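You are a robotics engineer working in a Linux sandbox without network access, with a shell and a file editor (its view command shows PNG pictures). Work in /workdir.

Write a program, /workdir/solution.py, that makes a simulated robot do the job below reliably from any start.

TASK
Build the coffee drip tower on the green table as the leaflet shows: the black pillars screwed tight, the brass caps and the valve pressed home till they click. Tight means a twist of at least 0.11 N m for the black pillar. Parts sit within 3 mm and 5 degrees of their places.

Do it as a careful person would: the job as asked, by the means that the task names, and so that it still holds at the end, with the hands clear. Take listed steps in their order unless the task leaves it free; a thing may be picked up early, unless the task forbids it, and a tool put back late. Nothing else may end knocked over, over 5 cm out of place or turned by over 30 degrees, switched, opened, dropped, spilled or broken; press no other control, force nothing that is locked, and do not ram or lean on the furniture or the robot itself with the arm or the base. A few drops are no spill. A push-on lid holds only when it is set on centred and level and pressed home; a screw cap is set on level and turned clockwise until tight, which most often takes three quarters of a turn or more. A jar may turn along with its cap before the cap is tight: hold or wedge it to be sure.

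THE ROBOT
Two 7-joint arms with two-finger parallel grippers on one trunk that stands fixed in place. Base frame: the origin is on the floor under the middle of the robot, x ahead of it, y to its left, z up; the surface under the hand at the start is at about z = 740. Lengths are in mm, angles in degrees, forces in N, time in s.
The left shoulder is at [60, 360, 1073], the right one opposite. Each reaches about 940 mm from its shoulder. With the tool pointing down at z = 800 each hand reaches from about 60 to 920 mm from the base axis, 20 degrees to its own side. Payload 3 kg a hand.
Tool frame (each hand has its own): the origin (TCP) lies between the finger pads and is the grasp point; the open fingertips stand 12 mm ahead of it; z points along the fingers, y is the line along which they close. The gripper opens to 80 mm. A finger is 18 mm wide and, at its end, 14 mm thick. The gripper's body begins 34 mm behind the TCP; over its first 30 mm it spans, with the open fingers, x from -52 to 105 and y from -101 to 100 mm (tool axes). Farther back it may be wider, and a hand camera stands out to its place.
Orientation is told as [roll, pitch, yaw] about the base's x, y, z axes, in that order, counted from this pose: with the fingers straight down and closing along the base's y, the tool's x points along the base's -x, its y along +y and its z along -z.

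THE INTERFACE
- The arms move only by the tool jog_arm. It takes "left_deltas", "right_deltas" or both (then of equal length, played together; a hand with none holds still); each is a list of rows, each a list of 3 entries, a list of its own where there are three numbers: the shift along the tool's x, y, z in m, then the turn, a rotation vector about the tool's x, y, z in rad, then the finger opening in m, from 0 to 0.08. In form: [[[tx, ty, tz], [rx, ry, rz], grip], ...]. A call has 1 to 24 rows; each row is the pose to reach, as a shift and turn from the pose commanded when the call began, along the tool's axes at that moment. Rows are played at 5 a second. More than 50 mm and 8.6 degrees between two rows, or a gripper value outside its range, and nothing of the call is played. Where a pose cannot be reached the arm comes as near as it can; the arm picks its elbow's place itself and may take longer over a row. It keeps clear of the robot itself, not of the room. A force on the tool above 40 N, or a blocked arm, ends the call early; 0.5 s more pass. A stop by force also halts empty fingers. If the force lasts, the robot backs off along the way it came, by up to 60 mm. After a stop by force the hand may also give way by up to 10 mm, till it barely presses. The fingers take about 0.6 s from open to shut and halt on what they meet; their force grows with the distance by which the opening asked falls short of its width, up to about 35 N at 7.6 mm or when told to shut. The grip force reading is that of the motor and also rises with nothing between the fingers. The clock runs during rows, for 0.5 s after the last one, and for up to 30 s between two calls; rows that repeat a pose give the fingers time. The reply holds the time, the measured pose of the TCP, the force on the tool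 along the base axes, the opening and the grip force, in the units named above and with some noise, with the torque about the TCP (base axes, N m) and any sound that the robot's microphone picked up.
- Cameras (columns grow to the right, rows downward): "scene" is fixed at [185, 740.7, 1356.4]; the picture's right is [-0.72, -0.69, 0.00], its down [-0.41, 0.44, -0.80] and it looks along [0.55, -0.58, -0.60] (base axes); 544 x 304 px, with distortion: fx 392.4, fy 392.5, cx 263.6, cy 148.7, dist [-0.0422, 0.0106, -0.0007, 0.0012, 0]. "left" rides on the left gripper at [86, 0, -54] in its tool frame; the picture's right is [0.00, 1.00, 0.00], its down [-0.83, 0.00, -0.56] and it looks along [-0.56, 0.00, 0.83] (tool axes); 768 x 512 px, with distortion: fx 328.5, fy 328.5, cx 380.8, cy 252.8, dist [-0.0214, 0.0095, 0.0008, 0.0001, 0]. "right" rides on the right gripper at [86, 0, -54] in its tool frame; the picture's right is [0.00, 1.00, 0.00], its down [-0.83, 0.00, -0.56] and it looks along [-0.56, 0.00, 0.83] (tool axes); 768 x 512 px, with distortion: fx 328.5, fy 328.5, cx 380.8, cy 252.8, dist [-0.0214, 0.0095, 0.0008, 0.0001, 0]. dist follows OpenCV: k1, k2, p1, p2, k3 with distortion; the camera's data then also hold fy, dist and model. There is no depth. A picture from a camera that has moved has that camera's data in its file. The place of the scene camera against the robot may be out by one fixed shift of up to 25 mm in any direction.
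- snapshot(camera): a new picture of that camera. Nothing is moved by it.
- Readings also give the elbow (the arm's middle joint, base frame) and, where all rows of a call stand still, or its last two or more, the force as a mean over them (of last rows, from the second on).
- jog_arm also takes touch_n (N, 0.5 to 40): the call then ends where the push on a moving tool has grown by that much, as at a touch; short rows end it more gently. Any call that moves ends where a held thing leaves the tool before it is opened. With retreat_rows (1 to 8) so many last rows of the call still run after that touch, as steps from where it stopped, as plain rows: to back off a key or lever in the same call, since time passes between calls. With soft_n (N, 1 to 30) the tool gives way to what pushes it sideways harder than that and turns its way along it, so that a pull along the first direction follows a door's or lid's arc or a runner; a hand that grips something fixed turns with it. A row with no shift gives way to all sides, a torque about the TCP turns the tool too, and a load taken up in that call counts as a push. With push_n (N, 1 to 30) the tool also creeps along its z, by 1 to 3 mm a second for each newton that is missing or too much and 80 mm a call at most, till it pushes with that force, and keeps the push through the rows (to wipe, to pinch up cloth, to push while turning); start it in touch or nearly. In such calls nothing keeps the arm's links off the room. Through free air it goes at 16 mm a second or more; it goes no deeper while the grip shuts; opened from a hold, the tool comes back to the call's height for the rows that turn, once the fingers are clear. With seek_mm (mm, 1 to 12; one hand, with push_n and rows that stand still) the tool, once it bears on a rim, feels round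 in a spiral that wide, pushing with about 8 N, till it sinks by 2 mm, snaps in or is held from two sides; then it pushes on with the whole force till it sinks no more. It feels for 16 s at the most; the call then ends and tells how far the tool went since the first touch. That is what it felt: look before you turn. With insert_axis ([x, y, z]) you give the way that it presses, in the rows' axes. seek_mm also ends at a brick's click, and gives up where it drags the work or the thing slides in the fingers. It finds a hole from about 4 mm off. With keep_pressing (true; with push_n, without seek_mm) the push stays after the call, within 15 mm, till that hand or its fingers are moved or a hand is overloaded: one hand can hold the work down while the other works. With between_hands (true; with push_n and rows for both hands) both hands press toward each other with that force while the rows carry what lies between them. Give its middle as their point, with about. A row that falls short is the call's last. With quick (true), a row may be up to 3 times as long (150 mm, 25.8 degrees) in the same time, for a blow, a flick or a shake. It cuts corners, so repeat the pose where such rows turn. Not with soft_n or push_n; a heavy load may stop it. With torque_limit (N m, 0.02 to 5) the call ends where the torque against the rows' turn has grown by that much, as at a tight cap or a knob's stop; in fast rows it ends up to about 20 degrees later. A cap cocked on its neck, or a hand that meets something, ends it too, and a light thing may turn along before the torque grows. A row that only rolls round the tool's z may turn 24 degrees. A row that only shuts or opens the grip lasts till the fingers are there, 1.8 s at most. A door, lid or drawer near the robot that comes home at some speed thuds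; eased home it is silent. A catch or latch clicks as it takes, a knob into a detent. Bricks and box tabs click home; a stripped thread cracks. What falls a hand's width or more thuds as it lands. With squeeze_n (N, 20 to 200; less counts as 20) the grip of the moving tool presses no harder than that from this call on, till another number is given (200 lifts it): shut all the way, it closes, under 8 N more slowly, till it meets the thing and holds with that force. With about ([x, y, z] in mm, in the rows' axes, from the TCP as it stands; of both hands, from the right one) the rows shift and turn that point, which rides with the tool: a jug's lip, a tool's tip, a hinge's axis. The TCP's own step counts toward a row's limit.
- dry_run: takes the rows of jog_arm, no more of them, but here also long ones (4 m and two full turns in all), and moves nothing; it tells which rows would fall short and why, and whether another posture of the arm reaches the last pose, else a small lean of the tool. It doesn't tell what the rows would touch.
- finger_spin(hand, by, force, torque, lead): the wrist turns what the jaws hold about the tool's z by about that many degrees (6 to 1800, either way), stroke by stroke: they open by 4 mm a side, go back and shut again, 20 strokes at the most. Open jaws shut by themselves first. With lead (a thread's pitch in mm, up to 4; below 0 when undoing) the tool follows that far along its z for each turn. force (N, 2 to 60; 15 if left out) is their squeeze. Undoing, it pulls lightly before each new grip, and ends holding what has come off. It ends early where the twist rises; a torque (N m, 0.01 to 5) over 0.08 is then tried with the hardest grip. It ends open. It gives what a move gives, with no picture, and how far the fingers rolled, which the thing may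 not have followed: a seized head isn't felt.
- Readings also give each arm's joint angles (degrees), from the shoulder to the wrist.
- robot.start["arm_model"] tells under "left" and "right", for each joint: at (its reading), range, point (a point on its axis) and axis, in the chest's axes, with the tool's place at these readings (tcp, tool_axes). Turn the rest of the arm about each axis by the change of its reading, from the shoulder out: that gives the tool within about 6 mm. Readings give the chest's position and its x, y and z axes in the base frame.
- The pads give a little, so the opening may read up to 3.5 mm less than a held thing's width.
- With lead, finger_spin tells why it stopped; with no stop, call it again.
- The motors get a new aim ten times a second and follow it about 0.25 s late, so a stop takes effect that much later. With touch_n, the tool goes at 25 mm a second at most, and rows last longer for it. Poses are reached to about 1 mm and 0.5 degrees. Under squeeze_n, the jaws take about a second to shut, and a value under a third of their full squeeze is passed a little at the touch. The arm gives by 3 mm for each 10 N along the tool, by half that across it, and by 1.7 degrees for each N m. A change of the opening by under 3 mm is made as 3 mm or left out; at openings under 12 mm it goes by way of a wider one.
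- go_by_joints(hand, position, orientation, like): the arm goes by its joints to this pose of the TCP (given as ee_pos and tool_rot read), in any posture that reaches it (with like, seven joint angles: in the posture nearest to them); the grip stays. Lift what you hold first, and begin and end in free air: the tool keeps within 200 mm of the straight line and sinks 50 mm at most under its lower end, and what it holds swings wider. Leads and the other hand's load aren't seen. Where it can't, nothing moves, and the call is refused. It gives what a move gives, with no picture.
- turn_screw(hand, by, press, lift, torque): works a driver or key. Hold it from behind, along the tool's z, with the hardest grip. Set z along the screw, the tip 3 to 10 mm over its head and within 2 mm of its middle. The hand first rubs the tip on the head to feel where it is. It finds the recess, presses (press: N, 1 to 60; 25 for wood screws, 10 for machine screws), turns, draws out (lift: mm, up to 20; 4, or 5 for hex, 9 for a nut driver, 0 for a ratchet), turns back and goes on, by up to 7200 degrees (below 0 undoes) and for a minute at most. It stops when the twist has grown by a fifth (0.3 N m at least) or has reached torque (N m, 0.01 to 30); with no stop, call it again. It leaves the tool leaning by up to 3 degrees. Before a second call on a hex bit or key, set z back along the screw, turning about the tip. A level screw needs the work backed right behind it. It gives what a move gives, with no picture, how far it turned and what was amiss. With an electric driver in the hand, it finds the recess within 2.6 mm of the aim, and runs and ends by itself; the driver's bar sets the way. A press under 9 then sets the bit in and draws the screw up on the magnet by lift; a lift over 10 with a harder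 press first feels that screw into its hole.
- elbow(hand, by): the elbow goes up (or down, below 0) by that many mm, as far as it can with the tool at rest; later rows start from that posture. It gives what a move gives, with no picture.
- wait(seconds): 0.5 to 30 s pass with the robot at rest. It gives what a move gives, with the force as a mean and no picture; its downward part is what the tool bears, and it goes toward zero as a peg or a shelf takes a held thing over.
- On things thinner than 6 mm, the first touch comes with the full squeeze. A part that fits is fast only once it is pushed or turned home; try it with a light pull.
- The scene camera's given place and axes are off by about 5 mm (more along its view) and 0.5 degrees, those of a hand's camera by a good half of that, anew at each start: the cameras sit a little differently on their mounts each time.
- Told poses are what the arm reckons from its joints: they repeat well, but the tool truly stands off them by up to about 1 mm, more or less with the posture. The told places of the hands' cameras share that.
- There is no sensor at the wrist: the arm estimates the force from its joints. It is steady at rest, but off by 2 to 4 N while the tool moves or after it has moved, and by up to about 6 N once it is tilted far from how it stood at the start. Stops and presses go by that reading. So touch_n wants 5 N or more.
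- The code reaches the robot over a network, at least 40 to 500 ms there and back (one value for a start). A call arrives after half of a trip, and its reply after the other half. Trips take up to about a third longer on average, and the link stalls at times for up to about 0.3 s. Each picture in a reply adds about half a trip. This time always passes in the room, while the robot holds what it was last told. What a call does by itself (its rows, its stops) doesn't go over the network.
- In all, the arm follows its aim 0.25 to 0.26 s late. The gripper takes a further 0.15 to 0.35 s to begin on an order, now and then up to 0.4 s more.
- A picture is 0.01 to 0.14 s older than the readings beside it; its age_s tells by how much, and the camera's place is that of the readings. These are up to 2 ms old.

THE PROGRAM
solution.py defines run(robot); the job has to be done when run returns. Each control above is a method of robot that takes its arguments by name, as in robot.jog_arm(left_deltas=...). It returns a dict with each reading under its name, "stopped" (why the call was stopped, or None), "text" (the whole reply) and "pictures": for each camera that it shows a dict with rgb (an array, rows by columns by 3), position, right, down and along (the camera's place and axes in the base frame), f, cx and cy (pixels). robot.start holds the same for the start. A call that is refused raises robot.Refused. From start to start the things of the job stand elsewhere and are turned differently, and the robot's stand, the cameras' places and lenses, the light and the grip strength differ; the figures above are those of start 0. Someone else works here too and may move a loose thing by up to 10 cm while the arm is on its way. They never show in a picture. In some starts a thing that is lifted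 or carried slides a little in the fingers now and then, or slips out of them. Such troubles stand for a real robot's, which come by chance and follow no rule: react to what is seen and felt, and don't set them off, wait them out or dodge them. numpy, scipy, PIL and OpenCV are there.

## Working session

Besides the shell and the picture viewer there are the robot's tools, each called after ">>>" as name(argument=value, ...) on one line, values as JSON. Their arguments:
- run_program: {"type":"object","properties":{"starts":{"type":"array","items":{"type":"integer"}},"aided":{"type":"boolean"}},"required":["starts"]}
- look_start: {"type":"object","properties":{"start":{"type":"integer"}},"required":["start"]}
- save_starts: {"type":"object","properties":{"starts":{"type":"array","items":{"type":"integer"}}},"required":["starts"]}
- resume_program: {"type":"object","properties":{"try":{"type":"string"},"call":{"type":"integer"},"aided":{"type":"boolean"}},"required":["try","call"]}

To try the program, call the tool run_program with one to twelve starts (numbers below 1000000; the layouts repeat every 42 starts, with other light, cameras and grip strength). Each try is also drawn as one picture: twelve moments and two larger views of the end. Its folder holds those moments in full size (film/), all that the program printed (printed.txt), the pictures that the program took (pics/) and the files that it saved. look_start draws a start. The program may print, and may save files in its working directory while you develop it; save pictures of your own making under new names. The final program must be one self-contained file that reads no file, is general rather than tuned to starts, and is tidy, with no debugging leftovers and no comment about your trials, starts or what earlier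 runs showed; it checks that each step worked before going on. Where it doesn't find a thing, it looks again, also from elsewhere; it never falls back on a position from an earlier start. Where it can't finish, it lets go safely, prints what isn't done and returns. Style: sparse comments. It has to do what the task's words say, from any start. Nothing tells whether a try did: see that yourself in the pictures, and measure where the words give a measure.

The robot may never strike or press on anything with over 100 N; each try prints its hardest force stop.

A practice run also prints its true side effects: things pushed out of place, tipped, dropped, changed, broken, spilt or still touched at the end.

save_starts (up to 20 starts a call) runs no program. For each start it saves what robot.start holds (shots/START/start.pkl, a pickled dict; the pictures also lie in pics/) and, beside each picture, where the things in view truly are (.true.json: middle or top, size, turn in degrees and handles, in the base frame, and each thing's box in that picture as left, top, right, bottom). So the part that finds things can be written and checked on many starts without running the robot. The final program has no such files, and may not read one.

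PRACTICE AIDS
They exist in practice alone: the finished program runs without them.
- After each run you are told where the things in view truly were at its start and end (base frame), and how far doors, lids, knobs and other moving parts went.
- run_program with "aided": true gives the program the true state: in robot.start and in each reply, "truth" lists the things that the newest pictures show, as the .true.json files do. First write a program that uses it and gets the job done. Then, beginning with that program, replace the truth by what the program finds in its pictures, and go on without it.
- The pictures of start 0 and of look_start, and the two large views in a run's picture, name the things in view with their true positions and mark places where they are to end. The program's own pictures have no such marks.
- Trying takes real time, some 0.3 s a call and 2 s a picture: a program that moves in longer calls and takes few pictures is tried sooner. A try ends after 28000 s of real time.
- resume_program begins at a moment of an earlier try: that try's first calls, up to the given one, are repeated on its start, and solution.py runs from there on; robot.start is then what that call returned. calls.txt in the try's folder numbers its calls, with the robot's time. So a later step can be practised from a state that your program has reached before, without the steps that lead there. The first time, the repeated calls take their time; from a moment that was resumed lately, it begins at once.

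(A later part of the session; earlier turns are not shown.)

```bash
cd /workdir && cat mk.sh && wc -l src/* && cat src/50_job*
```

```text
#!/bin/bash
# mk.sh [experiment.py]: build solution.py
cd /workdir; cat src/*.py "$@" > solution.py; python3 -m py_compile solution.py
   106 src/10_head.py
   291 src/20_vision.py
   151 src/25_parts.py
   396 src/27_finding.py
   127 src/28_reach.py
    97 src/30_arm.py
   143 src/40_plan.py
   292 src/45_bench.py
   446 src/50_job.py
  2049 total
# ---------------------------------------------------------------- the job

REST = {"left": Pose([320, 230, 1120], tool(0)), "right": Pose([320, -230, 1120], tool(0))}
NUDGES = ((0, 0), (-1.2, 0), (1.2, 0), (0, 0), (0, 1.1), (0, -1.1), (-2.4, 0), (2.4, 0), (-1.2, 1.1), (1.2, -1.1), (-1.2, -1.1), (1.2, 1.1))


class Job(Bench):
    def __init__(self, robot):
        super().__init__()
        state = dict(robot.start)
        self.arms = {name: Arm(robot, name, state) for name in HANDS}
        self.lost_near, self.vain_searches = None, 0

    def screen(self, arm, near, without=None):
        return screen_round(self.things(without) + arm.load, near)

    def built(self):
        return outline_of(step for step in self.steps if step.placed)

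    def travel(self, arm, goal):
        """Takes the arm there, once the other one has made way."""
        for other in self.arms.values():
            if other is not arm and goal not in (PARK[arm.name], REST[arm.name]) and dist(other.pose.p, PARK[other.name].p) > 30:
                self.travel(other, PARK[other.name])
        room = self.room(self.things())
        for _ in range(3):
            way = None if arm.contorted else route(room, arm, goal, 22) or route(room, arm, goal, 11)
            if way is None:
                self.untangle(arm, room)
                way = route(room, arm, goal, 22) or route(room, arm, goal, 11)
            if way is None:
                raise Trouble(f"no clear way for the {arm.name} arm")
            stopped = arm.move(*way)
            self.check_grip(arm)
            if not stopped and dist(arm.pose.p, goal.p) < 6 and twist(arm.pose, goal) < 3:
                return arm.raise_elbow()
            if stopped not in (None, SHORT) or dist(arm.pose.p, goal.p) < 30:
                break
            self.failed += [(arm.name, station) for station in way[:-1]]
        raise Trouble(f"the {arm.name} arm did not get there: {stopped or SHORT}")

    def untangle(self, arm, room):
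        """Gets the arm back to its parking place; out of a tight spot or an awkward posture it goes up, and then by its joints."""
        way = None if arm.contorted else route(room, arm, PARK[arm.name], 11)
        if way and not arm.move(*way):
            return self.check_grip(arm)
        for _ in range(10):
            if arm.pose.p[2] < 1150:
                arm.move(arm.pose.shifted(way_out(room, arm, 14)), shift=10, touch_n=12)
        self.check_grip(arm)
        if arm.pose.p[2] > max(pose.p[2] + kind.height for kind, pose in self.things()) + 70 + 110 * bool(arm.part):
            arm.call("go_by_joints", hand=arm.name, position=(PARK[arm.name].p + Z * 80).tolist(), orientation=[0, 0, 0],
                     like=[0, -15, 0, 135, 0, 60, 0])

    def approach(self, arm, pose, rise, back=Z):
        """Goes to that far back from the pose; a pose that can't be got to is not planned again."""
        held = arm.part
        try:
            self.travel(arm, pose.shifted(back * rise))
        except Trouble:
            if arm.part is held:
                self.failed.append((arm.name, pose))
            raise

    def look_from(self, arm, poses):
        """Views from these poses, or from as near to them as there is room and reach for."""
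        views, room, arm.opening = [], self.room(self.things()), 80
        for pose in poses:
            options = (within_reach(arm.name, pose.shifted(Z * up)) for up in (0, 50, 100, 150, 200))
            for option in (o for o in options if clearance(room, arm, o) > 25):
                with contextlib.suppress(Trouble):
                    self.travel(arm, option)
                views.append(arm.look())
                break
        return views

    # ------------------------------------------------------------ looking for things

    def overview(self, arm):
        side, centre = SIDE[arm.name], self.base.p * [1, 1, 0]
        spots = ((-150, 300, -18), (30, 290, -8), (40, 70, -12), (-150, 70, -18))
        return self.look_from(arm, [Pose(centre + [x, side * y, 1030], tool(0, lean)) for x, y, lean in spots])

    def close_ups(self, arm, p, height):
        yaws = [bearing(p - SHOULDER[arm.name]) + SIDE[arm.name] * a for a in (75, 0, -85)]
        return self.look_from(arm, [Pose(p * [1, 1, 0] - heading(yaw) * 35 + Z * height, tool(yaw)) for yaw in yaws])

    def survey(self, pictures):
        """Finds the base, calibrates both hand cameras on it, and finds the parts."""
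        views = [View(pictures[hand], arm.gap, arm.fix) for hand, arm in self.arms.items()]
        base, score = find_base(views, (650, 50), 450)
        for arm, (x, y) in itertools.product(self.arms.values(), ((450, 200), (600, 0))):
            if score < 0.55:
                views += self.look_from(arm, [Pose([x, y * SIDE[arm.name], 1080], tool(0, -10))])
                base, score = find_base(views, (650, 50), 450)
        if score < 0.4:
            raise Trouble("the base was not found")
        self.base, views = base, []
        for arm in self.arms.values():
            wide = self.overview(arm)
            close = self.close_ups(arm, self.base.p, 915)
            arm.fix, self.base = calibrate(close + wide[2:], self.base)
            for view in wide:
                view.correct(arm.fix)
            views += wide + close
        self.table = Table(views, self.base.p)
        complete = self.take_stock(views, self.base.p, 560, False)
        self.map_clutter(views)
        if not complete:
            complete = any(self.take_stock(*search, False) for search in self.searches())
            self.map_clutter(views)
        if complete:
            self.first_views, self.first_places = views, [(BASE, self.base.p)] + [(part.kind, part.middle) for part in self.loose]

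    def searches(self):
        """Sets of views, with the middle and reach of what they cover: round the loss, overall, then piece by piece."""
        def round_about(p):
            arm = min(self.arms.values(), key=lambda a: dist(SHOULDER[a.name], p) + 0.3 * dist(a.pose.p, p))
            return self.close_ups(arm, p, 930), p, 190

        if self.lost_near is not None:
            yield round_about(self.lost_near)
        yield [view for arm in self.arms.values() for view in self.overview(arm)], self.base.p, 560
        for x, y in ((120, 0), (-150, 0), (0, 200), (0, -200), (150, 300), (150, -300), (-170, 300), (-170, -300)):
            yield round_about(self.base.p + [x, y, 0])

    def refresh(self, views):
        """Finds the tower again, and forgets the parts that are no longer where they were."""
        if sum(view.sees(view.project(self.base(girdle(60, 22)))).mean() for view in views) >= 1.5:
            base, score = follow(views, self.built(), self.base, screen_round(self.things(), self.base.p))
            if score < 0.4:
                base, _ = find_base(views, self.base.p, 130, self.built(), self.base.yaw)
                moved = [(step.kind, base @ step.seat) for step in self.steps if step.placed and base]
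                base, score = follow(views, self.built(), base, Screen(moved)) if base else (None, 0)
            self.base = base if score >= 0.4 else self.base
        for part in list(self.loose):
            hidden, (colour, marks, _) = screen_round(self.things(part), part.middle), LOOKS[part.kind]
            near = [view for view in views if dist(view.cam.p, part.middle) < 380]
            if votes(near, part.pose(marks), colour, hidden)[1].mean() >= 2 and likeness(near, part, hidden) < 0.12:
                self.loose.remove(part)

    def find_in_seat(self, views, step):
        """Looks for a missing part in or just above this step's place."""
        kind, seat = step.kind, self.base @ step.seat
        hidden = screen_round([thing for thing in self.things() if (kind, thing[0]) != (FILTER, GLASS)], seat.p, kind)
        part = find_askew(views, kind, seat, hidden)
        if match(views, kind.plain, part.pose, hidden=hidden)[0] > 0.45 and likeness(views, part, hidden) > 0.2:
            offset = part.pose.p - seat.p
            step.placed = math.hypot(*offset[:2]) < 3 and offset[2] < (3 if step.fast else 9) and angle_between(part.pose.axis, Z) < 5
            if not step.placed:
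                self.loose.append(Part(kind, tilted(part.middle, part.pose.axis, kind) if part.lying else part.pose))

    def seek(self, step):
        """Looks for the missing parts until they are found or it has looked everywhere."""
        for views, middle, reach in self.searches():
            self.refresh(views)
            if self.missing(step.kind) and not step.placed and dist(middle[:2], self.base.p[:2]) < 120:
                self.find_in_seat(views, step)
            if self.take_stock(views, middle, reach, True):
                break
        else:
            self.vain_searches += not step.placed and not self.has(step.kind)
        self.lost_near = None

    def lose(self, part, near):
        if part in self.loose:
            self.loose.remove(part)
        self.lost_near = near

    # ------------------------------------------------------------ taking and placing

    def take(self, arm, part, hold):
        kind, width = part.kind, span(part.kind, hold)
        arm.opening = min(width + kind.slack, 80)
        planned, room = part.pose @ hold.inv(), self.room(self.things(part))
        _, back = way_in(room, arm.name, part, planned, arm.opening)
        self.misses.append(part.middle)
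        self.approach(arm, planned, 60, back)
        view, hidden = arm.look(), self.screen(arm, part.pose.p, part)
        half, pitch = (180, 10) if kind is CAP and 45 < part.tilt < 140 else (12, 2) if part.tilt > 8 else (kind.period / 2, 3)
        part.pose, score = locate([view], part.outline, part.pose, 9, np.arange(-half, half + 1, pitch), hidden=hidden)
        grasp, likely = part.pose @ hold.inv(), likeness([view], part, hidden)
        if likely < 0.33 and score < (0.4 if kind is GLASS else 0.6) or \
                kind is CAP and likeness([view], other_way(view, part, hidden), hidden) > likely + 0.1:
            self.lose(part, part.middle)
            raise Trouble(f"the {kind.name} is not where it was")
        if awkwardness(room, arm.name, grasp, arm.opening, 60, back) == math.inf and \
                (dist(grasp.p, planned.p) > 2.5 or twist(grasp, planned) > 6):
            raise Trouble(f"the {kind.name} has moved")
        if arm.move(grasp.shifted(back * 35)) or arm.move(grasp, shift=5, touch_n=9) or dist(arm.pose.p, grasp.p) > 3:
            self.failed.append((arm.name, grasp))
            arm.move(grasp.shifted(back * 60))
            raise Trouble(f"the fingers did not get to the {kind.name}")
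        arm.grip(0)
        if not gripped(kind, hold, arm.gap) or arm.gap > width + 3:
            arm.grip(width + kind.slack)
            arm.move(grasp.shifted(back * 60))
            self.lose(part, part.middle)
            raise Trouble(f"the fingers missed the {kind.name}")
        self.loose.remove(part)
        self.misses = [p for p in self.misses if dist(p, part.middle) > 50]
        arm.part, arm.hold = part, centred(kind, arm.pose.inv() @ part.pose, hold)
        out = way_out(room, arm, 5) if part.tilt > 8 else Z * 60
        arm.move(arm.pose.shifted(out / 3), shift=6)
        arm.move(arm.pose.shifted(out * 2 / 3), shift=12 if part.lying else 40)
        self.check_grip(arm)

    def shove(self, part):
        self.misses = []
        hand, start, end = self.shoving(part)
        arm = self.arms[hand]
        arm.opening = 0
        self.approach(arm, start, 50)
        if arm.move(start, shift=4, touch_n=8):
            self.failed.append((hand, start))
        else:
            arm.move(end, shift=2.5, touch_n=10)
            arm.move(arm.pose.shifted(unit(start.p - end.p) * 4))
        arm.lift(60, shift=10)
        self.lose(part, part.middle + (end.p - start.p) * 0.7)

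    def check_grip(self, arm):
        if arm.part and not gripped(arm.part.kind, arm.hold, arm.gap):
            part, arm.part, arm.hold = arm.part, None, None
            self.lose(part, arm.pose.p)
            raise Trouble(f"the {part.kind.name} slipped out")

    def check_hold(self, arm, view):
        """Measures how the part sits in the fingers."""
        self.check_grip(arm)
        hold, score = fit_hold(view, arm.part, arm.hold)
        if score > 0.3:
            arm.hold = hold

    def check_tower(self, arm, view, step):
        """Finds the tower again and gives the step's place."""
        hidden, sidelong = self.screen(arm, self.base.p), view.cam.R[2, 2] > -0.3
        base, score = sight_sidelong(view, self.built(), self.base, hidden) if sidelong else follow([view], self.built(), self.base, hidden)
        if score < 0.33:
            self.lost_near = self.base.p
            raise Trouble("the tower is not where it was")
        if not sidelong:
            self.base = base
        found = refine([view], outline_of(step.guides), lambda x: base @ upright([x[0], x[1], 0], x[2]),
                       (0.4, 0.4, 0.15 if step.kind is RING else 1e-3), hidden, (2.5, 1.5, 1.5))
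        return found @ step.seat

    def insert(self, arm, step, end):
        """Lowers the held part into its place, turned as in end."""
        kind, spin = step.kind, upright(np.zeros(3), round((end.yaw - self.base.yaw) / 5) * 5)
        planned = end @ arm.hold.inv()
        self.approach(arm, planned, step.rise)
        for ahead, aside in NUDGES:
            view = arm.look()
            self.check_hold(arm, view)
            goal = self.check_tower(arm, view, step) @ spin @ arm.hold.inv()
            goal = goal.shifted(np.cross(Z, goal.R[:, 1]) * -ahead + goal.R[:, 1] * aside)
            if twist(goal, planned) > 12 + abs(wrap(end.yaw - (self.base @ spin).yaw)):
                raise Trouble(f"the {kind.name} has tipped in the fingers")
            arm.move(Pose([*goal.p[:2], arm.pose.p[2]], goal.R))
            self.check_grip(arm)
            touched = arm.move(goal.shifted(Z * (step.entry + 4)), shift=5, touch_n=8) or \
                arm.move(goal.shifted(Z * -10), shift=1.3, touch_n=6)
            short = arm.pose.p[2] - goal.p[2]
            if not gripped(kind, arm.hold, arm.gap):
                arm.grip(kind.width + kind.leave)
                self.let_go(arm, step.rise - short)
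                self.lost_near = self.base.p
                raise Trouble(f"the {kind.name} slipped out")
            if touched and short < {BLACK: 6.5, BEECH: 7, CAP: 6, VALVE: 7, CARAFE: 3}.get(kind, 4):
                return
            arm.lift(step.rise - short, shift=10)
        self.failed.append((arm.name, planned))
        raise Trouble(f"the {kind.name} does not go into its place")

    def let_go(self, arm, rise):
        arm.grip(max(arm.gap + 3, span(arm.part.kind, arm.hold) + arm.part.kind.leave))
        arm.part = arm.hold = None
        arm.lift(25, shift=8)
        arm.lift(max(rise - 25, 10))

    def set_down(self, arm, end):
        part = arm.part
        self.approach(arm, end @ arm.hold.inv(), 50)
        if end.axis[2] > 0.7:
            self.check_hold(arm, arm.look())
        goal = end @ arm.hold.inv()
        arm.move(goal.shifted(Z * 40))
        touched = arm.move(goal.shifted(Z * 5), shift=5, touch_n=8) or arm.move(goal.shifted(Z * -26), shift=1.3, touch_n=6)
        self.check_grip(arm)
        short = arm.pose.p[2] - goal.p[2]
        if not touched or short > 9:
            self.failed.append((arm.name, goal))
            arm.move(goal.shifted(Z * 55), shift=10)
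            raise Trouble(f"the {part.kind.name} did not come down on the table")
        self.let_go(arm, 55)
        if short < -6:
            return self.lose(part, end.p)
        if dist(end.p, part.pose.p) > 1:
            part = Part(part.kind, upright([*end.p[:2], TABLE], end.yaw) if end.axis[2] > 0.7 else end)
        self.loose.append(part)

    def put_away(self, arm):
        """Sets the held part down on a free spot or where it came from; failing that, just as it hangs in the fingers."""
        part, room = arm.part, self.room(self.things())
        spots = [upright(spot, yaw) for spot in self.free_spots(room, part) for yaw in range(0, 360, 30)]
        hanging = Pose(np.zeros(3), DOWN) @ arm.hold
        hanging = hanging.shifted(Z * max(14, -hanging(part.kind.skin)[:, 2].min()))
        for ends in ([spot @ part.at_origin for spot in spots] + alike(part.pose, 360 if part.lying else 60), [spot @ hanging for spot in spots]):
            cost, end = easiest(room, arm.name, ends, arm.hold, span(part.kind, arm.hold) + 8, 50)
            if cost < math.inf:
                return self.set_down(arm, end)
        raise Trouble(f"no place to put the {part.kind.name} down")

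    # ------------------------------------------------------------ making fast

    def screw(self, arm):
        """Turns the pillar between the fingers till the twist is well above what is asked."""
        for angle in (1000, 460, 60, 60, 300):
            if "torque asked" in arm.call("finger_spin", hand=arm.name, by=angle, force=25, torque=0.14, lead=1.0)["text"]:
                arm.call("finger_spin", hand=arm.name, by=14, force=25, torque=0.25, lead=1.0)
                return True
        return False

    def press(self, arm, forces):
        """Presses straight down with one force after the other till it clicks."""
        for force in forces:
            if not arm.clicked:
                arm.lift(-36, shift=1.5, touch_n=force)

    def fasten(self, step):
        """Goes back to a part that sits in its place, to screw it tight or to press it home with shut fingers."""
        kind, seat = step.kind, self.base @ step.seat
        hold, gap = (hold_on(BLACK, 0), 36) if kind is BLACK else (Pose(Z * (kind.height + 14), DOWN).inv(), 0)
        room = self.room([(other, pose) for other, pose in self.things() if dist(pose.p, seat.p) > 1])
        cost, pose, arm = min(((*easiest(room, name, alike(seat, 0), hold, gap, 50), arm) for name, arm in self.arms.items()), key=first)
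        if cost == math.inf:
            raise Trouble(f"no way to get at the {kind.name}")
        arm.opening, arm.clicked = gap, False
        self.approach(arm, pose @ hold.inv(), 50)
        blocked = arm.lift(-50 if kind is BLACK else -62, shift=3, touch_n=7)
        if kind is BLACK:
            step.fast = not blocked and self.screw(arm)
        else:
            self.press(arm, (28, 35))
        arm.opening = arm.gap
        arm.lift(55, shift=10)
        step.fast |= arm.clicked and kind is not BLACK
        self.check_seat(arm, step)
        if not step.fast:
            raise Trouble(f"the {kind.name} is not fast")

    def check_seat(self, arm, step):
        """Makes sure that the part is seen in its place; also follows the tower."""
        view, kind = arm.look(), step.kind
        if view.tool.axis[2] < -0.8:
            base, score = follow([view], self.built(), self.base, screen_round(self.things(), self.base.p))
            self.base = base if score > 0.4 else self.base
        seat = self.base @ step.seat
        others = [(other, pose) for other, pose in self.things() if dist(pose.p, seat.p) > 1 and (kind, other) != (FILTER, GLASS)]
        seat = seat if step.fast else seat.shifted(Z * 2.5)
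        pose, score = locate([view], BLACK.plain if kind is BLACK else kind.outline, seat, 6, hidden=screen_round(others, seat.p))
        step.placed = score > 0.4 and np.linalg.norm(np.cross(pose.p - seat.p, unit(seat.p - view.cam.p))) < 4
        if not step.placed:
            self.lost_near = seat.p
            raise Trouble(f"the {kind.name} is not seen in its place")

    def bring(self, step):
        """Makes one transfer toward this step."""
        transfer, final = self.plan(step)
        arm, transfer.part.pose = self.arms[transfer.hand], transfer.start
        self.take(arm, transfer.part, transfer.hold)
        if not final:
            return self.set_down(arm, transfer.end)
        arm.clicked = False
        self.insert(arm, step, transfer.end)
        if step.kind is BLACK:
            if math.hypot(*arm.hold.inv().p[:2]) > 1.2 or angle_between(arm.hold.axis, -Z) > 1.5:
                pillar = arm.pose @ arm.hold
                arm.grip(34)
                arm.move(upright(pillar.p, pillar.yaw) @ transfer.hold.inv(), shift=2)
            step.fast = self.screw(arm)
        elif step.kind is CAP:
            self.press(arm, (30,))
        self.let_go(arm, {CARAFE: 130, CAP: 40}.get(step.kind, 55))
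        step.placed, step.fast = True, step.fast or arm.clicked and step.kind is not BLACK
        self.check_seat(arm, step)

    def advance(self, step):
        for arm in self.arms.values():
            self.check_grip(arm)
            if arm.part:
                self.put_away(arm)
        if self.lost_near is not None or not step.placed and not self.has(step.kind):
            self.seek(step)
        if self.stubborn():
            self.shove(self.stubborn())
        elif not step.placed:
            self.bring(step)
        elif not step.fast:
            self.fasten(step)

    def do(self, step):
        """Keeps at a step through setbacks; a part that only won't click doesn't hold up the rest."""
        setbacks, self.vain_searches = [], 0
        for _ in range(60):
            if step.done or step.placed and step.kind is not BLACK and sum(setbacks) > 2:
                return
            try:
                self.advance(step)
            except Trouble as trouble:
                print(f"Setback: {trouble}.")
                setbacks.append(step.placed)
                if len(setbacks) > 20 or self.vain_searches > 2:
                    break
        raise Trouble(f"gave up on the {step.kind.name}")

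    def wind_up(self):
        """Sets down whatever is held and takes the hands clear."""
        for arm in self.arms.values():
            for _ in range(3):
                with contextlib.suppress(Trouble):
                    self.check_grip(arm)
                    if arm.part:
                        self.put_away(arm)
            with contextlib.suppress(Trouble):
                if arm.part:
                    arm.lift(TABLE - arm.pose.p[2], shift=5, touch_n=7)
                    self.let_go(arm, 80)
                self.travel(arm, PARK[arm.name])
        for arm in self.arms.values():
            with contextlib.suppress(Trouble):
                self.travel(arm, REST[arm.name])


def run(robot):
    job = Job(robot)
    try:
        job.survey(robot.start["pictures"])
        for step in job.steps:
            job.do(step)
    except Trouble as trouble:
        print(f"Stopped: {trouble}.")
    job.wind_up()
    undone = [step.kind.name + (" (in place but not fast)" if step.placed else "") for step in job.steps if not step.done]
    print("Not done: " + ", ".join(undone) if undone else "The drip tower is built.")
```

```bash
cd /workdir && cat src/10_head.py src/30_arm.py src/40_plan.py && cat exp/hooks.py exp/e7.py
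```

```text
"""Builds the coffee drip tower. Lengths are in mm and angles in degrees, base frame, unless said otherwise."""
import collections
import contextlib
import copy
import itertools
import math

import cv2
import numpy as np
from scipy.spatial import cKDTree
from scipy.spatial.transform import Rotation

HANDS = ("left", "right")
SIDE = {"left": 1, "right": -1}
TABLE = 740.0
X, Y, Z = np.eye(3)
DOWN = np.diag([-1.0, 1.0, -1.0])
LENS = np.array([86.2, 0.0, -54.1])
GAZE = np.array([-0.562, 0.0, 0.827]) / math.hypot(0.562, 0.827)
MOUNT = np.array([Y, np.cross(GAZE, Y), GAZE]).T


class Trouble(Exception):
    """A step did not work."""


def first(items):
    return items[0]


def unit(v):
    v = np.asarray(v, float)
    return v / np.maximum(np.linalg.norm(v, axis=-1, keepdims=True), 1e-9)


def dist(a, b):
    return float(np.linalg.norm(np.asarray(a, float) - b))


def turn(vector):
    return Rotation.from_rotvec(vector, degrees=True).as_matrix()


def turn_of(matrix):
    return Rotation.from_matrix(matrix).as_rotvec(degrees=True)


def heading(angle):
    return np.array([math.cos(math.radians(angle)), math.sin(math.radians(angle)), 0.0])


def bearing(v):
    return math.degrees(math.atan2(v[1], v[0]))


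def wrap(angle, period=360.0):
    return (angle + period / 2) % period - period / 2


def angle_between(a, b):
    return math.degrees(math.acos(float(np.clip(unit(a) @ unit(b), -1, 1))))


def tool(yaw, lean=0.0):
    """Fingers down, camera looking toward yaw; a lean swings the fingertips that way."""
    return turn(Z * yaw) @ turn(Y * -lean) @ DOWN


class Pose:
    def __init__(self, p, R=None):
        self.p = np.array(p, float)
        self.R = np.eye(3) if R is None else np.array(R, float)

    def __matmul__(self, other):
        return Pose(self.p + self.R @ other.p, self.R @ other.R)

    def __call__(self, points):
        return np.asarray(points, float) @ self.R.T + self.p

    def inv(self):
        return Pose(-self.R.T @ self.p, self.R.T)

    def shifted(self, by):
        return Pose(self.p + by, self.R)

    @property
    def axis(self):
        return self.R[:, 2]

    @property
    def yaw(self):
        return bearing(self.R[:, 0])


def upright(p, yaw=0.0):
    return Pose(p, turn(Z * yaw))


def alike(pose, period):
    return [pose @ upright([0, 0, 0], a) for a in range(0, 360, period or 15)]


def twist(a, b):
    return math.degrees(math.acos(min(max((np.sum(a.R * b.R) - 1) / 2, -1), 1)))


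# ---------------------------------------------------------------- the arms

SHORT = "it fell short"


def between(a, b, share):
    return Pose(a.p + (b.p - a.p) * share, a.R @ turn(turn_of(a.R.T @ b.R) * share))


def steps_to(a, b, shift=40.0, swing=7.5):
    turning = turn_of(a.R.T @ b.R)
    count = max(1, math.ceil(dist(a.p, b.p) / shift), math.ceil(np.linalg.norm(turning) / swing))
    shares = np.arange(1, count + 1)[:, None] / count
    return [Pose(p, a.R @ R) for p, R in zip(a.p + (b.p - a.p) * shares, turn(turning * shares))]


class Arm:
    def __init__(self, robot, name, state):
        self.robot, self.name, self.state = robot, name, state
        self.opening = min(80.0, self.gap)
        self.fix = Pose(np.zeros(3))
        self.part = self.hold = None
        self.clicked = False

    @property
    def pose(self):
        rpy = Rotation.from_euler("xyz", self.state[self.name + "_tool_rot"], degrees=True)
        return Pose(self.state[self.name + "_ee_pos"], rpy.as_matrix() @ DOWN)

    @property
    def gap(self):
        return float(self.state[self.name + "_finger_gap"])

    @property
    def strayed(self):
        posture = Posture(self.name, self.pose)
        return dist(posture.elbow, self.state[self.name + "_elbow"]) > max(math.radians(STRAY) * posture.crook, 35)

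    @property
    def contorted(self):
        sag = Posture(self.name, self.pose).elbow[2] - self.state[self.name + "_elbow"][2]
        return sag > 140 or max(map(abs, self.state[self.name + "_joint angles"][:3])) > 140

    @property
    def load(self):
        return [(self.part.kind, self.pose @ self.hold)] if self.part else []

    def call(self, control, **arguments):
        try:
            reply = getattr(self.robot, control)(**arguments)
        except self.robot.Refused as refusal:
            raise Trouble(f"{control} was refused: {refusal}") from refusal
        self.state.update(reply)
        self.clicked |= any(line.startswith("heard") and "snap" in line for line in reply["text"].splitlines())
        return reply

    def rows(self, poses):
        back = self.pose.inv()
        moves = [back @ pose for pose in poses]
        return [[(m.p / 1000).tolist(), np.radians(turn_of(m.R)).tolist(), self.opening / 1000] for m in moves]

    def jog(self, poses, **options):
        return self.call("jog_arm", **{self.name + "_deltas": self.rows(poses)}, **options)

    def move(self, *stations, shift=40.0, **options):
        """Goes through the stations in straight lines, easing in and out of each; gives why it stopped, if it did."""
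        poses = []
        for a, b in zip((self.pose, *stations), stations):
            steps = steps_to(a, b, shift)
            if len(steps) > 2 and shift > 10:
                steps = [between(a, steps[0], 0.4), *steps[:-1], between(steps[-2], b, 0.6), b]
            poses += steps + [b] * (b is not stations[-1])
        for i in range(0, len(poses), 24):
            if i and (dist(self.pose.p, poses[i].p) > 49 or twist(self.pose, poses[i]) > 8.5):
                return SHORT
            stopped = self.jog(poses[i:i + 24], **options)["stopped"]
            if stopped:
                return stopped
        return None

    def lift(self, by, **options):
        return self.move(self.pose.shifted(Z * by), **options)

    def grip(self, opening, **options):
        self.opening = float(np.clip(opening, 0, 80))
        self.jog([self.pose] * 2, **options)

    def raise_elbow(self):
        for _ in range(2):
            if self.strayed:
                with contextlib.suppress(Trouble):
                    self.call("elbow", hand=self.name, by=150)

    def look(self):
        return View(self.robot.snapshot(camera=self.name)["pictures"][self.name], self.gap, self.fix)


# ---------------------------------------------------------------- planning

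def clearance(room, arm, pose):
    """The least gap round the arm, its hand and what it holds."""
    boxes = hand_boxes(max(arm.gap, arm.opening))
    gap = min(heights(pose, boxes).min(), room.gaps(pose, boxes).min(), room.arm_gap(Posture(arm.name, pose)) + 5)
    return min(gap, room.gap_round(arm.part.kind, pose @ arm.hold)) if arm.part else gap


def facing_out(hand, p, spin):
    return tool(bearing(p - SHOULDER[hand]) - SIDE[hand] * spin)


def within_reach(hand, pose):
    """The pose, drawn level toward the middle of the arm's range as far as need be."""
    for _ in range(40):
        posture = Posture(hand, pose)
        if posture.excess < 0 and posture.strain < 3:
            break
        pose = pose.shifted(unit((SHOULDER[hand] + X * 450 - pose.p) * [1, 1, 0]) * 15)
    return pose


def route(room, arm, goal, margin):
    """The shortest way with this margin, from a family of ways over and round things, as a list of stations."""
    hand, start, known = arm.name, arm.pose, {}
    spins = (0, 90) if max(Posture(hand, pose).spin for pose in (start, goal)) > 130 else (0,)
    ends = [(pose.p, clearance(room, arm, pose) - 1.5, Posture(hand, pose).excess + 1) for pose in (start, goal)]

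    def clear(pose):
        return Posture(hand, pose).excess < max([0] + [excess - 0.02 * dist(p, pose.p) for p, _, excess in ends]) and \
            clearance(room, arm, pose) >= min([margin] + [gap + (margin - 10) / 60 * dist(p, pose.p) for p, gap, _ in ends])

    def passable(a, b):
        if (a, b) not in known:
            known[a, b] = all(map(clear, steps_to(a, b, 16, 6)[::-1]))
        return known[a, b]

    def refuges(pose):
        inward = unit((SHOULDER[hand] - pose.p) * [1, 1, 0])
        spots = [(pose.p + Z * up + inward * pull, pull) for up in (0, 50, 110, 180, 270, 370) for pull in (0, 70, 150, 280)]
        found = [Pose(p, pose.R) for p, pull in spots[1:] if pull < 200]
        found += [Pose(p, facing_out(hand, p, spin)) for p, _ in spots[1:] for spin in spins]
        return [pose] + [spot for spot in found if spot.p[2] < 1260 and not room.has_failed(hand, spot) and clear(spot)]

    def effort(a, b):
        return dist(a.p, b.p) + 2.5 * twist(a, b) + 40 * (a is not b)

    ways = sorted(itertools.product(refuges(start), refuges(goal)), key=lambda w: effort(start, w[0]) + effort(*w) + effort(w[1], goal))
    for a, b in ways:
        if (a is start or passable(start, a)) and (b is goal or passable(b, goal)) and passable(a, b):
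            return [a] * (a is not start) + [b] * (b is not goal) + [goal]
    return None


def way_out(room, arm, margin):
    """The shift that best gets the hand and its load clear of a tight spot."""
    def ease(by):
        poses = [arm.pose.shifted(by * share) for share in np.linspace(0.1, 1, 10)]
        return sum(min(clearance(room, arm, pose), margin) for pose in poses) - 99 * (Posture(arm.name, poses[-1]).excess > 0)

    slanting = [Z * up + heading(way) * 70 for up in (20, 50) for way in range(0, 360, 20)]
    return Z * 60 if ease(Z * 60) > 10 * margin - 15 else max([Z * 60] + slanting, key=ease)


def toe(lean):
    """How far the fingertips reach below the TCP."""
    return 12 * math.cos(math.radians(lean)) + 9 * abs(math.sin(math.radians(lean)))


def hold_on(kind, lean, side=0, deeper=0):
    """An upright part's pose in the frame of a tool that holds it; side is for the rings, which are held by their wall."""
    R = tool(30 if kind is BLACK else 0, lean)
    grasp = Pose(Z * (kind.tip - deeper + toe(lean)) - R[:, 2] * [3.5, 3.5, 0], R)
    if kind is RING:
        grasp = upright(heading(60) * 31.4, 60 + 90 * side) @ grasp
    return grasp.inv()


def hold_lying(part, lean, yaw, along, aside=0, above=0):
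    """The same for a part on its side, held that far along it; at yaw 0 the camera looks toward its top."""
    ahead = bearing(part.pose.axis) + yaw
    R, p = tool(ahead, lean), part.pose(Z * along)
    floor = part.floor if part.kind is CAP else max(p[2] - part.kind.width / 2, part.floor)
    p += heading(ahead) * aside - 3.5 * R[:, 2]
    p[2] = max(p[2], floor + 1.2 + above + toe(lean))
    return Pose(p, R).inv() @ part.pose


def fits_hand(kind, hold):
    return Room(hold(kind.skin)).gaps(Pose(np.zeros(3)), hand_boxes(kind.width)[4:]).min() > 4


def span(kind, hold):
    """The part's width between the fingers."""
    askew = min(abs(hold.axis[1]), 1)
    if kind is CAP:
        return 8 + 8 * math.sqrt(1 - askew ** 2) + 12 * askew
    along = hold.inv().p[2]
    if kind is FILTER and along < 20:
        return 35.2
    return kind.width if kind is not VALVE or along > 80 else 4.2 if along > 20 else 18


def gripped(kind, hold, gap):
    return gap > max(min(kind.width, span(kind, hold)) - 4.5, 1.5)


def centred(kind, found, planned):
    """The hold once the closing fingers have drawn the part between them."""
    if kind is RING:
        return planned.shifted(Z * (found.p[2] - planned.p[2]))
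    return Pose([found.p[0], planned.p[1], found.p[2]], planned.R)


def awkwardness(room, hand, pose, gap, rise, back=Z):
    """The cost of working at pose and of coming there from that far back; infinite where that can't be done."""
    boxes, cost = hand_boxes(gap), 0.0
    above = heights(pose, boxes)
    least, tips = min(40.0, 4 + above[4:].min()), above[:4].min()
    if least < 6.5 or tips < -6 or room.has_failed(hand, pose):
        return math.inf
    for share in np.linspace(0, 1, 2 + int(rise / 25)):
        spot = pose.shifted(back * rise * share)
        posture = Posture(hand, spot)
        if posture.excess > 0:
            return math.inf
        gaps = room.gaps(spot, boxes)
        least = min(least, 1.5 * gaps[:4].min() + 1, gaps[4:].min(), room.arm_gap(posture))
        if least < 2.5:
            return math.inf
        cost = max(cost, posture.strain)
    return cost + 30 / least + 2 * max(-tips, 0)


def way_in(room, hand, part, grasp, gap):
    """The cost of taking a part and the side to come from: from above or, to a lying part, along the fingers."""
    cost = awkwardness(room, hand, grasp, gap, 60)
    if cost < math.inf or not part.lying:
        return cost, Z
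    return awkwardness(room, hand, grasp, gap, 60, -grasp.axis) + 4, -grasp.axis


def hook(name):
    def deco(f):
        old=getattr(Job,name)
        setattr(Job,name,lambda self,*a,**k:f(old,self,*a,**k))
    return deco
D=lambda g:'%.0f/%.0f'%(wrap(bearing(g.R[:,1])-90),np.degrees(np.arcsin(-g.R[2,0])))
@hook('plan')
def _(old,self,step):
    t=time.process_time(); r=old(self,step); (cost,hand,part,hold,start,end),final=r
    log('PLAN',part.kind.name,hand,'cost %.1f'%cost,'pick',part.middle,D(start@hold.inv()),'put' if final else 'stage %s'%end.p,D(end@hold.inv()),'%.1fs'%(time.process_time()-t)); return r
_likeness=likeness
def likeness(views,part,hidden=None):
    s=_likeness(views,part,hidden)
    if len(views)==1 and views[0] is N.get('view') and not N.get('seeking'): log('  likeness %.2f'%s,part.middle,truth_of(part.kind,part.middle),overlay(views[0],[(part.outline,part.pose,hidden)],part.kind.name,pad=60))
    return s
@hook('seek')
def _(old,self,step):
    N['seeking']=True; log('SEEK',self.lost_near)
    try: old(self,step)
    finally: N['seeking']=False
@hook('refresh')
def _(old,self,views):
    L=list(self.loose); b=self.base; old(self,views); log('  refresh',len(views),'base',self.base.p[:2]-b.p[:2],'%.1f'%(self.base.yaw-b.yaw),'forgot',[(p.kind.name,p.middle) for p in L if p not in self.loose])
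@hook('find_in_seat')
def _(old,self,views,step):
    n=len(self.loose); old(self,views,step); log('  in seat',step.placed,[(p.middle,p.pose.axis) for p in self.loose[n:]])
@hook('fasten')
def _(old,self,step):
    log('FASTEN',step.kind.name); old(self,step)
@hook('take')
def _(old,self,arm,part,hold):
    p0=part.pose; old(self,arm,part,hold); log('  took: moved',part.pose.p-p0.p,'gap',arm.gap,'hold',relative(arm.hold,hold))
@hook('take_stock')
def _(old,self,views,middle,reach,dropped):
    n=len(self.loose); r=old(self,views,middle,reach,dropped); log('  stock',len(views),r,[(p.kind.name,np.round(p.middle).tolist(),round(angle_between(p.pose.axis,Z)),round(_likeness(views,p,screen_round(self.things(p),p.middle,p.kind)),2))+((truth_of(p.kind,p.middle),) if dropped else ()) for p in self.loose[n:]]); return r
@hook('check_hold')
def _(old,self,arm,view):
    h0=arm.hold; old(self,arm,view); k=arm.part.kind; s=match([view],arm.part.outline,view.tool@arm.hold)[0]
    tag=overlay(view,[(arm.part.outline,view.tool@arm.hold,None)],'hold'); P=view.tool@arm.hold
    pickle.dump((k.name,h0.p,h0.R,arm.fix.p,arm.fix.R,arm.gap,N['clock'],arm.name,N.get('truth')),open('%s_hold.pkl'%tag,'wb'))
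    log('  hold',relative(arm.hold,h0),'score %.2f gap %.1f'%(s,arm.gap),P(Z*k.outline.middle),'tilt %.1f'%angle_between(P.axis,Z),truth_of(k,arm.pose.p),tag); return s
@hook('check_tower')
def _(old,self,arm,view,step):
    try: r=old(self,arm,view,step)
    except Trouble: r=None; raise
    finally:
        hid=self.screen(arm,self.base.p); g=(r or self.base@step.seat)@step.seat.inv(); built=self.built()
        items=[(built,g,hid)]+([(arm.part.kind.outline,view.tool@arm.hold,None)] if arm.part else [])
        log('  tower',self.base.p[:2],'%.1f'%self.base.yaw,'guides',g.p[:2]-self.base.p[:2],'%.1f'%(g.yaw-self.base.yaw),'score %.2f %.2f'%(match([view],built,g,hidden=hid)[0],match([view],outline_of(step.guides),g,hidden=hid)[0]),overlay(view,items,step.kind.name,size=700))
    return r
@hook('insert')
def _(old,self,arm,step,end):
    old(self,arm,step,end); log('  inserted: short %.1f'%((arm.pose@arm.hold).p[2]-TABLE-step.seat.p[2]))
_locate=locate
def locate(*a,**k):
    N['located']=r=_locate(*a,**k); return r
@hook('check_seat')
def _(old,self,arm,step):
    try: old(self,arm,step)
    finally: p=(self.base@step.seat); q,s=N['located']; log('  seat %.2f'%s,(q.p-p.p)[:2],'base',self.base.p[:2],'%.1f'%self.base.yaw,truth_of(step.kind,p.p),overlay(N['view'],[(step.kind.outline,p,screen_round(self.things(),p.p))],'seat',pad=60))
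@hook('travel')
def _(old,self,arm,goal):
    try: old(self,arm,goal)
    except Trouble as e:
        P=Posture(arm.name,goal); log('  travel failed',e,arm.pose.p,goal.p,turn_of(arm.pose.R.T@goal.R),arm.state[arm.name+'_joint angles'],'model',np.round([P.span,P.bend,P.roll,P.spin]),P.elbow,arm.state[arm.name+'_elbow']); raise
@hook('advance')
def _(old,self,step):
    try: old(self,step)
    except Trouble as e: log('!! TROUBLE',e); raise
    N['n']=N.get('n',0)+1; checkpoint(self,'%02d'%N['n'])
@hook('survey')
def _(old,self,pictures):
    old(self,pictures); checkpoint(self,'00')
@hook('take')
def _(old,self,arm,part,hold):
    old(self,arm,part,hold)
    D=globals().get('DROP')
    if D and D[0][0] in part.kind.name:
        _,xy,up,tip=D.pop(0); now=arm.pose@arm.hold
        if xy=='seat':
            step=[s for s in self.steps if not s.done][0]; R=(N['plan'].end).R; p=(self.base@step.seat).p+[tip,0,up]
        else:
            R=turn(X*tip)@now.R; p=np.array([*(np.array(xy[1:])+self.base.p[:2] if xy[0]=='b' else xy),TABLE+up])
        self.travel(arm,(Pose(p,R)@arm.hold.inv()).shifted(Z*50)); arm.lift(-50,shift=10)
        arm.grip(arm.gap+14); arm.lift(45); arm.grip(0); log('DROPPED',part.kind.name,p); self.check_grip(arm)
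@hook('plan')
def _(old,self,step):
    r=old(self,step); N['plan']=r[0]; return r
@hook('shoving')
def _(old,self,part):
    t=time.process_time(); r=old(self,part); log('SHOVE',part.kind.name,part.middle,r[0],r[1].p,D(r[1]),r[2].p-r[1].p,'%.1fs'%(time.process_time()-t)); return r
@hook('untangle')
def _(old,self,arm,room):
    j=arm.state[arm.name+'_joint angles']; p=arm.pose.p; old(self,arm,room); log('UNTANGLE',arm.name,p,j,arm.pose.p,arm.state[arm.name+'_joint angles'])
@hook('travel')
def _(old,self,arm,goal):
    old(self,arm,goal); sag=Posture(arm.name,arm.pose).elbow[2]-arm.state[arm.name+'_elbow'][2]; j=arm.state[arm.name+'_joint angles']
    if sag>70 or max(map(abs,j[:3]))>100: log('  sag %.0f'%sag,arm.name,arm.pose.p,j)
_raise=Arm.raise_elbow
def raise_elbow(self):
    if self.strayed:
        P=Posture(self.name,self.pose); d=lambda:dist(P.elbow,self.state[self.name+'_elbow']); a=d(); p=self.pose.p; _raise(self); log('  elbow %s crook %.0f off %.0f -> %.0f'%(self.name,P.crook,a,d()),self.pose.p-p)
Arm.raise_elbow=raise_elbow
_way_out=way_out
def way_out(room,arm,m):
    r=_way_out(room,arm,m)
    if r[0] or r[1]: log('  WAYOUT',r)
    return r
_print=print
def print(*a,**k):
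    if not str(a[0]).startswith('Setback'): _print(*a,**k)
def run(robot):
    job=Job(robot)
    try:
        if 'STATES' in globals():
            state=STATES[min(STATES,key=lambda c:abs(c-robot.start['clock']))]; restore(job,state); globals().update(STEPS=state['STEPS'],DROP=state['DROP'])
        else:
            job.survey(robot.start['pictures'])
        n=0
        for step in job.steps:
            n+=not step.done
            if n>globals().get('STEPS',99): break
            job.do(step)
        job.wind_up()
        print('finished',job.arms['left'].state['clock'],[s.done for s in job.steps].count(True))
    except Trouble as e: job.wind_up(); print('TROUBLE',e,[s.done for s in job.steps].count(True))
    except Exception: print(traceback.format_exc()[-400:])
```

```bash
cd /workdir && grep -n "brass cap" runs/054_start112/log.txt | head -40; ls runs/054_start112 | head -30
```

```text
1:  stock 14 True [('walnut ring', [691.0, 131.0, 745.0], 0, 0.83), ('walnut ring', [523.0, 129.0, 745.0], 0, 0.79), ('black pillar', [571.0, -174.0, 814.0], 0, 0.81), ('black pillar', [573.0, -229.0, 814.0], 0, 0.85), ('black pillar', [575.0, -284.0, 814.0], 0, 0.7), ('beech pillar', [641.0, -171.0, 811.0], 0, 0.79), ('beech pillar', [643.0, -226.0, 811.0], 0, 0.8), ('beech pillar', [645.0, -281.0, 811.0], 0, 0.79), ('carafe', [446.0, 328.0, 774.0], 0, 0.69), ('drip tank', [659.0, 269.0, 779.0], 0, 0.62), ('tank cover', [744.0, -24.0, 749.0], 0, 0.84), ('stem filter', [859.0, -263.0, 766.0], 0, 0.7), ('drip spreader', [398.0, -202.0, 748.0], 0, 0.71), ('grounds glass', [345.0, 82.0, 774.0], 0, 0.53), ('drip valve', [542.0, -335.0, 812.0], 0, 0.7), ('brass cap', [530.0, -279.0, 759.0], 101, 0.75), ('brass cap', [641.0, -340.0, 759.0], 101, 0.75), ('brass cap', [830.0, -209.0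, 748.0], 101, 0.75)]
12:PLAN brass cap left cost 33.7 pick [ 530.3 -278.9  759. ] -3/28 stage [ 435.  -271.7  749.9] -15/28 9.6s
19:PLAN brass cap right cost 25.1 pick [ 640.8 -340.4  759. ] -34/-28 stage [ 400.  -410.3  749.9] -90/-28 5.9s
184:PLAN brass cap right cost 12.0 pick [ 400.  -400.3  748. ] 90/-34 put 131/67 0.6s
195:PLAN brass cap right cost 16.2 pick [ 430.  -280.3  748. ] 60/-10 stage [405.   60.4 749.9] 60/-10 11.7s
200:  travel failed the brass cap slipped out [313.1 -78.1 805.1] [400.4  52.4 803.9] [-0.4  0.2 -0.1] [23.3, 11.6, 22.6, 152.7, -16.0, 26.9, 1.0] model [486.  40.   2.   7.] [ 199.2 -189.5 1314.3] [173.8, -276.1, 1366.9]
201:!! TROUBLE the brass cap slipped out
204:  stock 3 True [('brass cap', [339.0, -125.0, 748.0], 101, 0.81, 'T[339.0, -126.0, 748.0] tilt 100')]
205:PLAN brass cap left cost 11.1 pick [ 339.2 -125.4  748. ] -110/-34 put -139/67 0.5s
216:PLAN brass cap right cost 15.9 pick [ 830.3 -209.   748. ] 64/-0 stage [400.   41.8 749.9] 90/-0 4.1s
222:PLAN brass cap right cost 11.1 pick [400.   51.8 748. ] 90/-34 put 131/67 0.2s
226:!! TROUBLE the brass cap slipped out
229:  stock 3 True [('brass cap', [397.0, 51.0, 748.0], 101, 0.83, 'T[396.0, 52.0, 748.0] tilt 100')]
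230:PLAN brass cap right cost 11.1 pick [397.1  51.4 748. ] 86/-34 put 131/67 0.2s
calls.txt
cp_00.pkl
cp_01.pkl
cp_02.pkl
cp_03.pkl
cp_04.pkl
cp_05.pkl
cp_06.pkl
cp_07.pkl
cp_08.pkl
cp_09.pkl
cp_10.pkl
cp_11.pkl
cp_12.pkl
cp_13.pkl
cp_14.pkl
cp_15.pkl
cp_16.pkl
cp_17.pkl
cp_18.pkl
cp_19.pkl
cp_20.pkl
cp_21.pkl
cp_22.pkl
cp_23.pkl
cp_24.pkl
cp_25.pkl
cp_26.pkl
d001_tank_cover.jpg
d002_brass_cap.jpg
```

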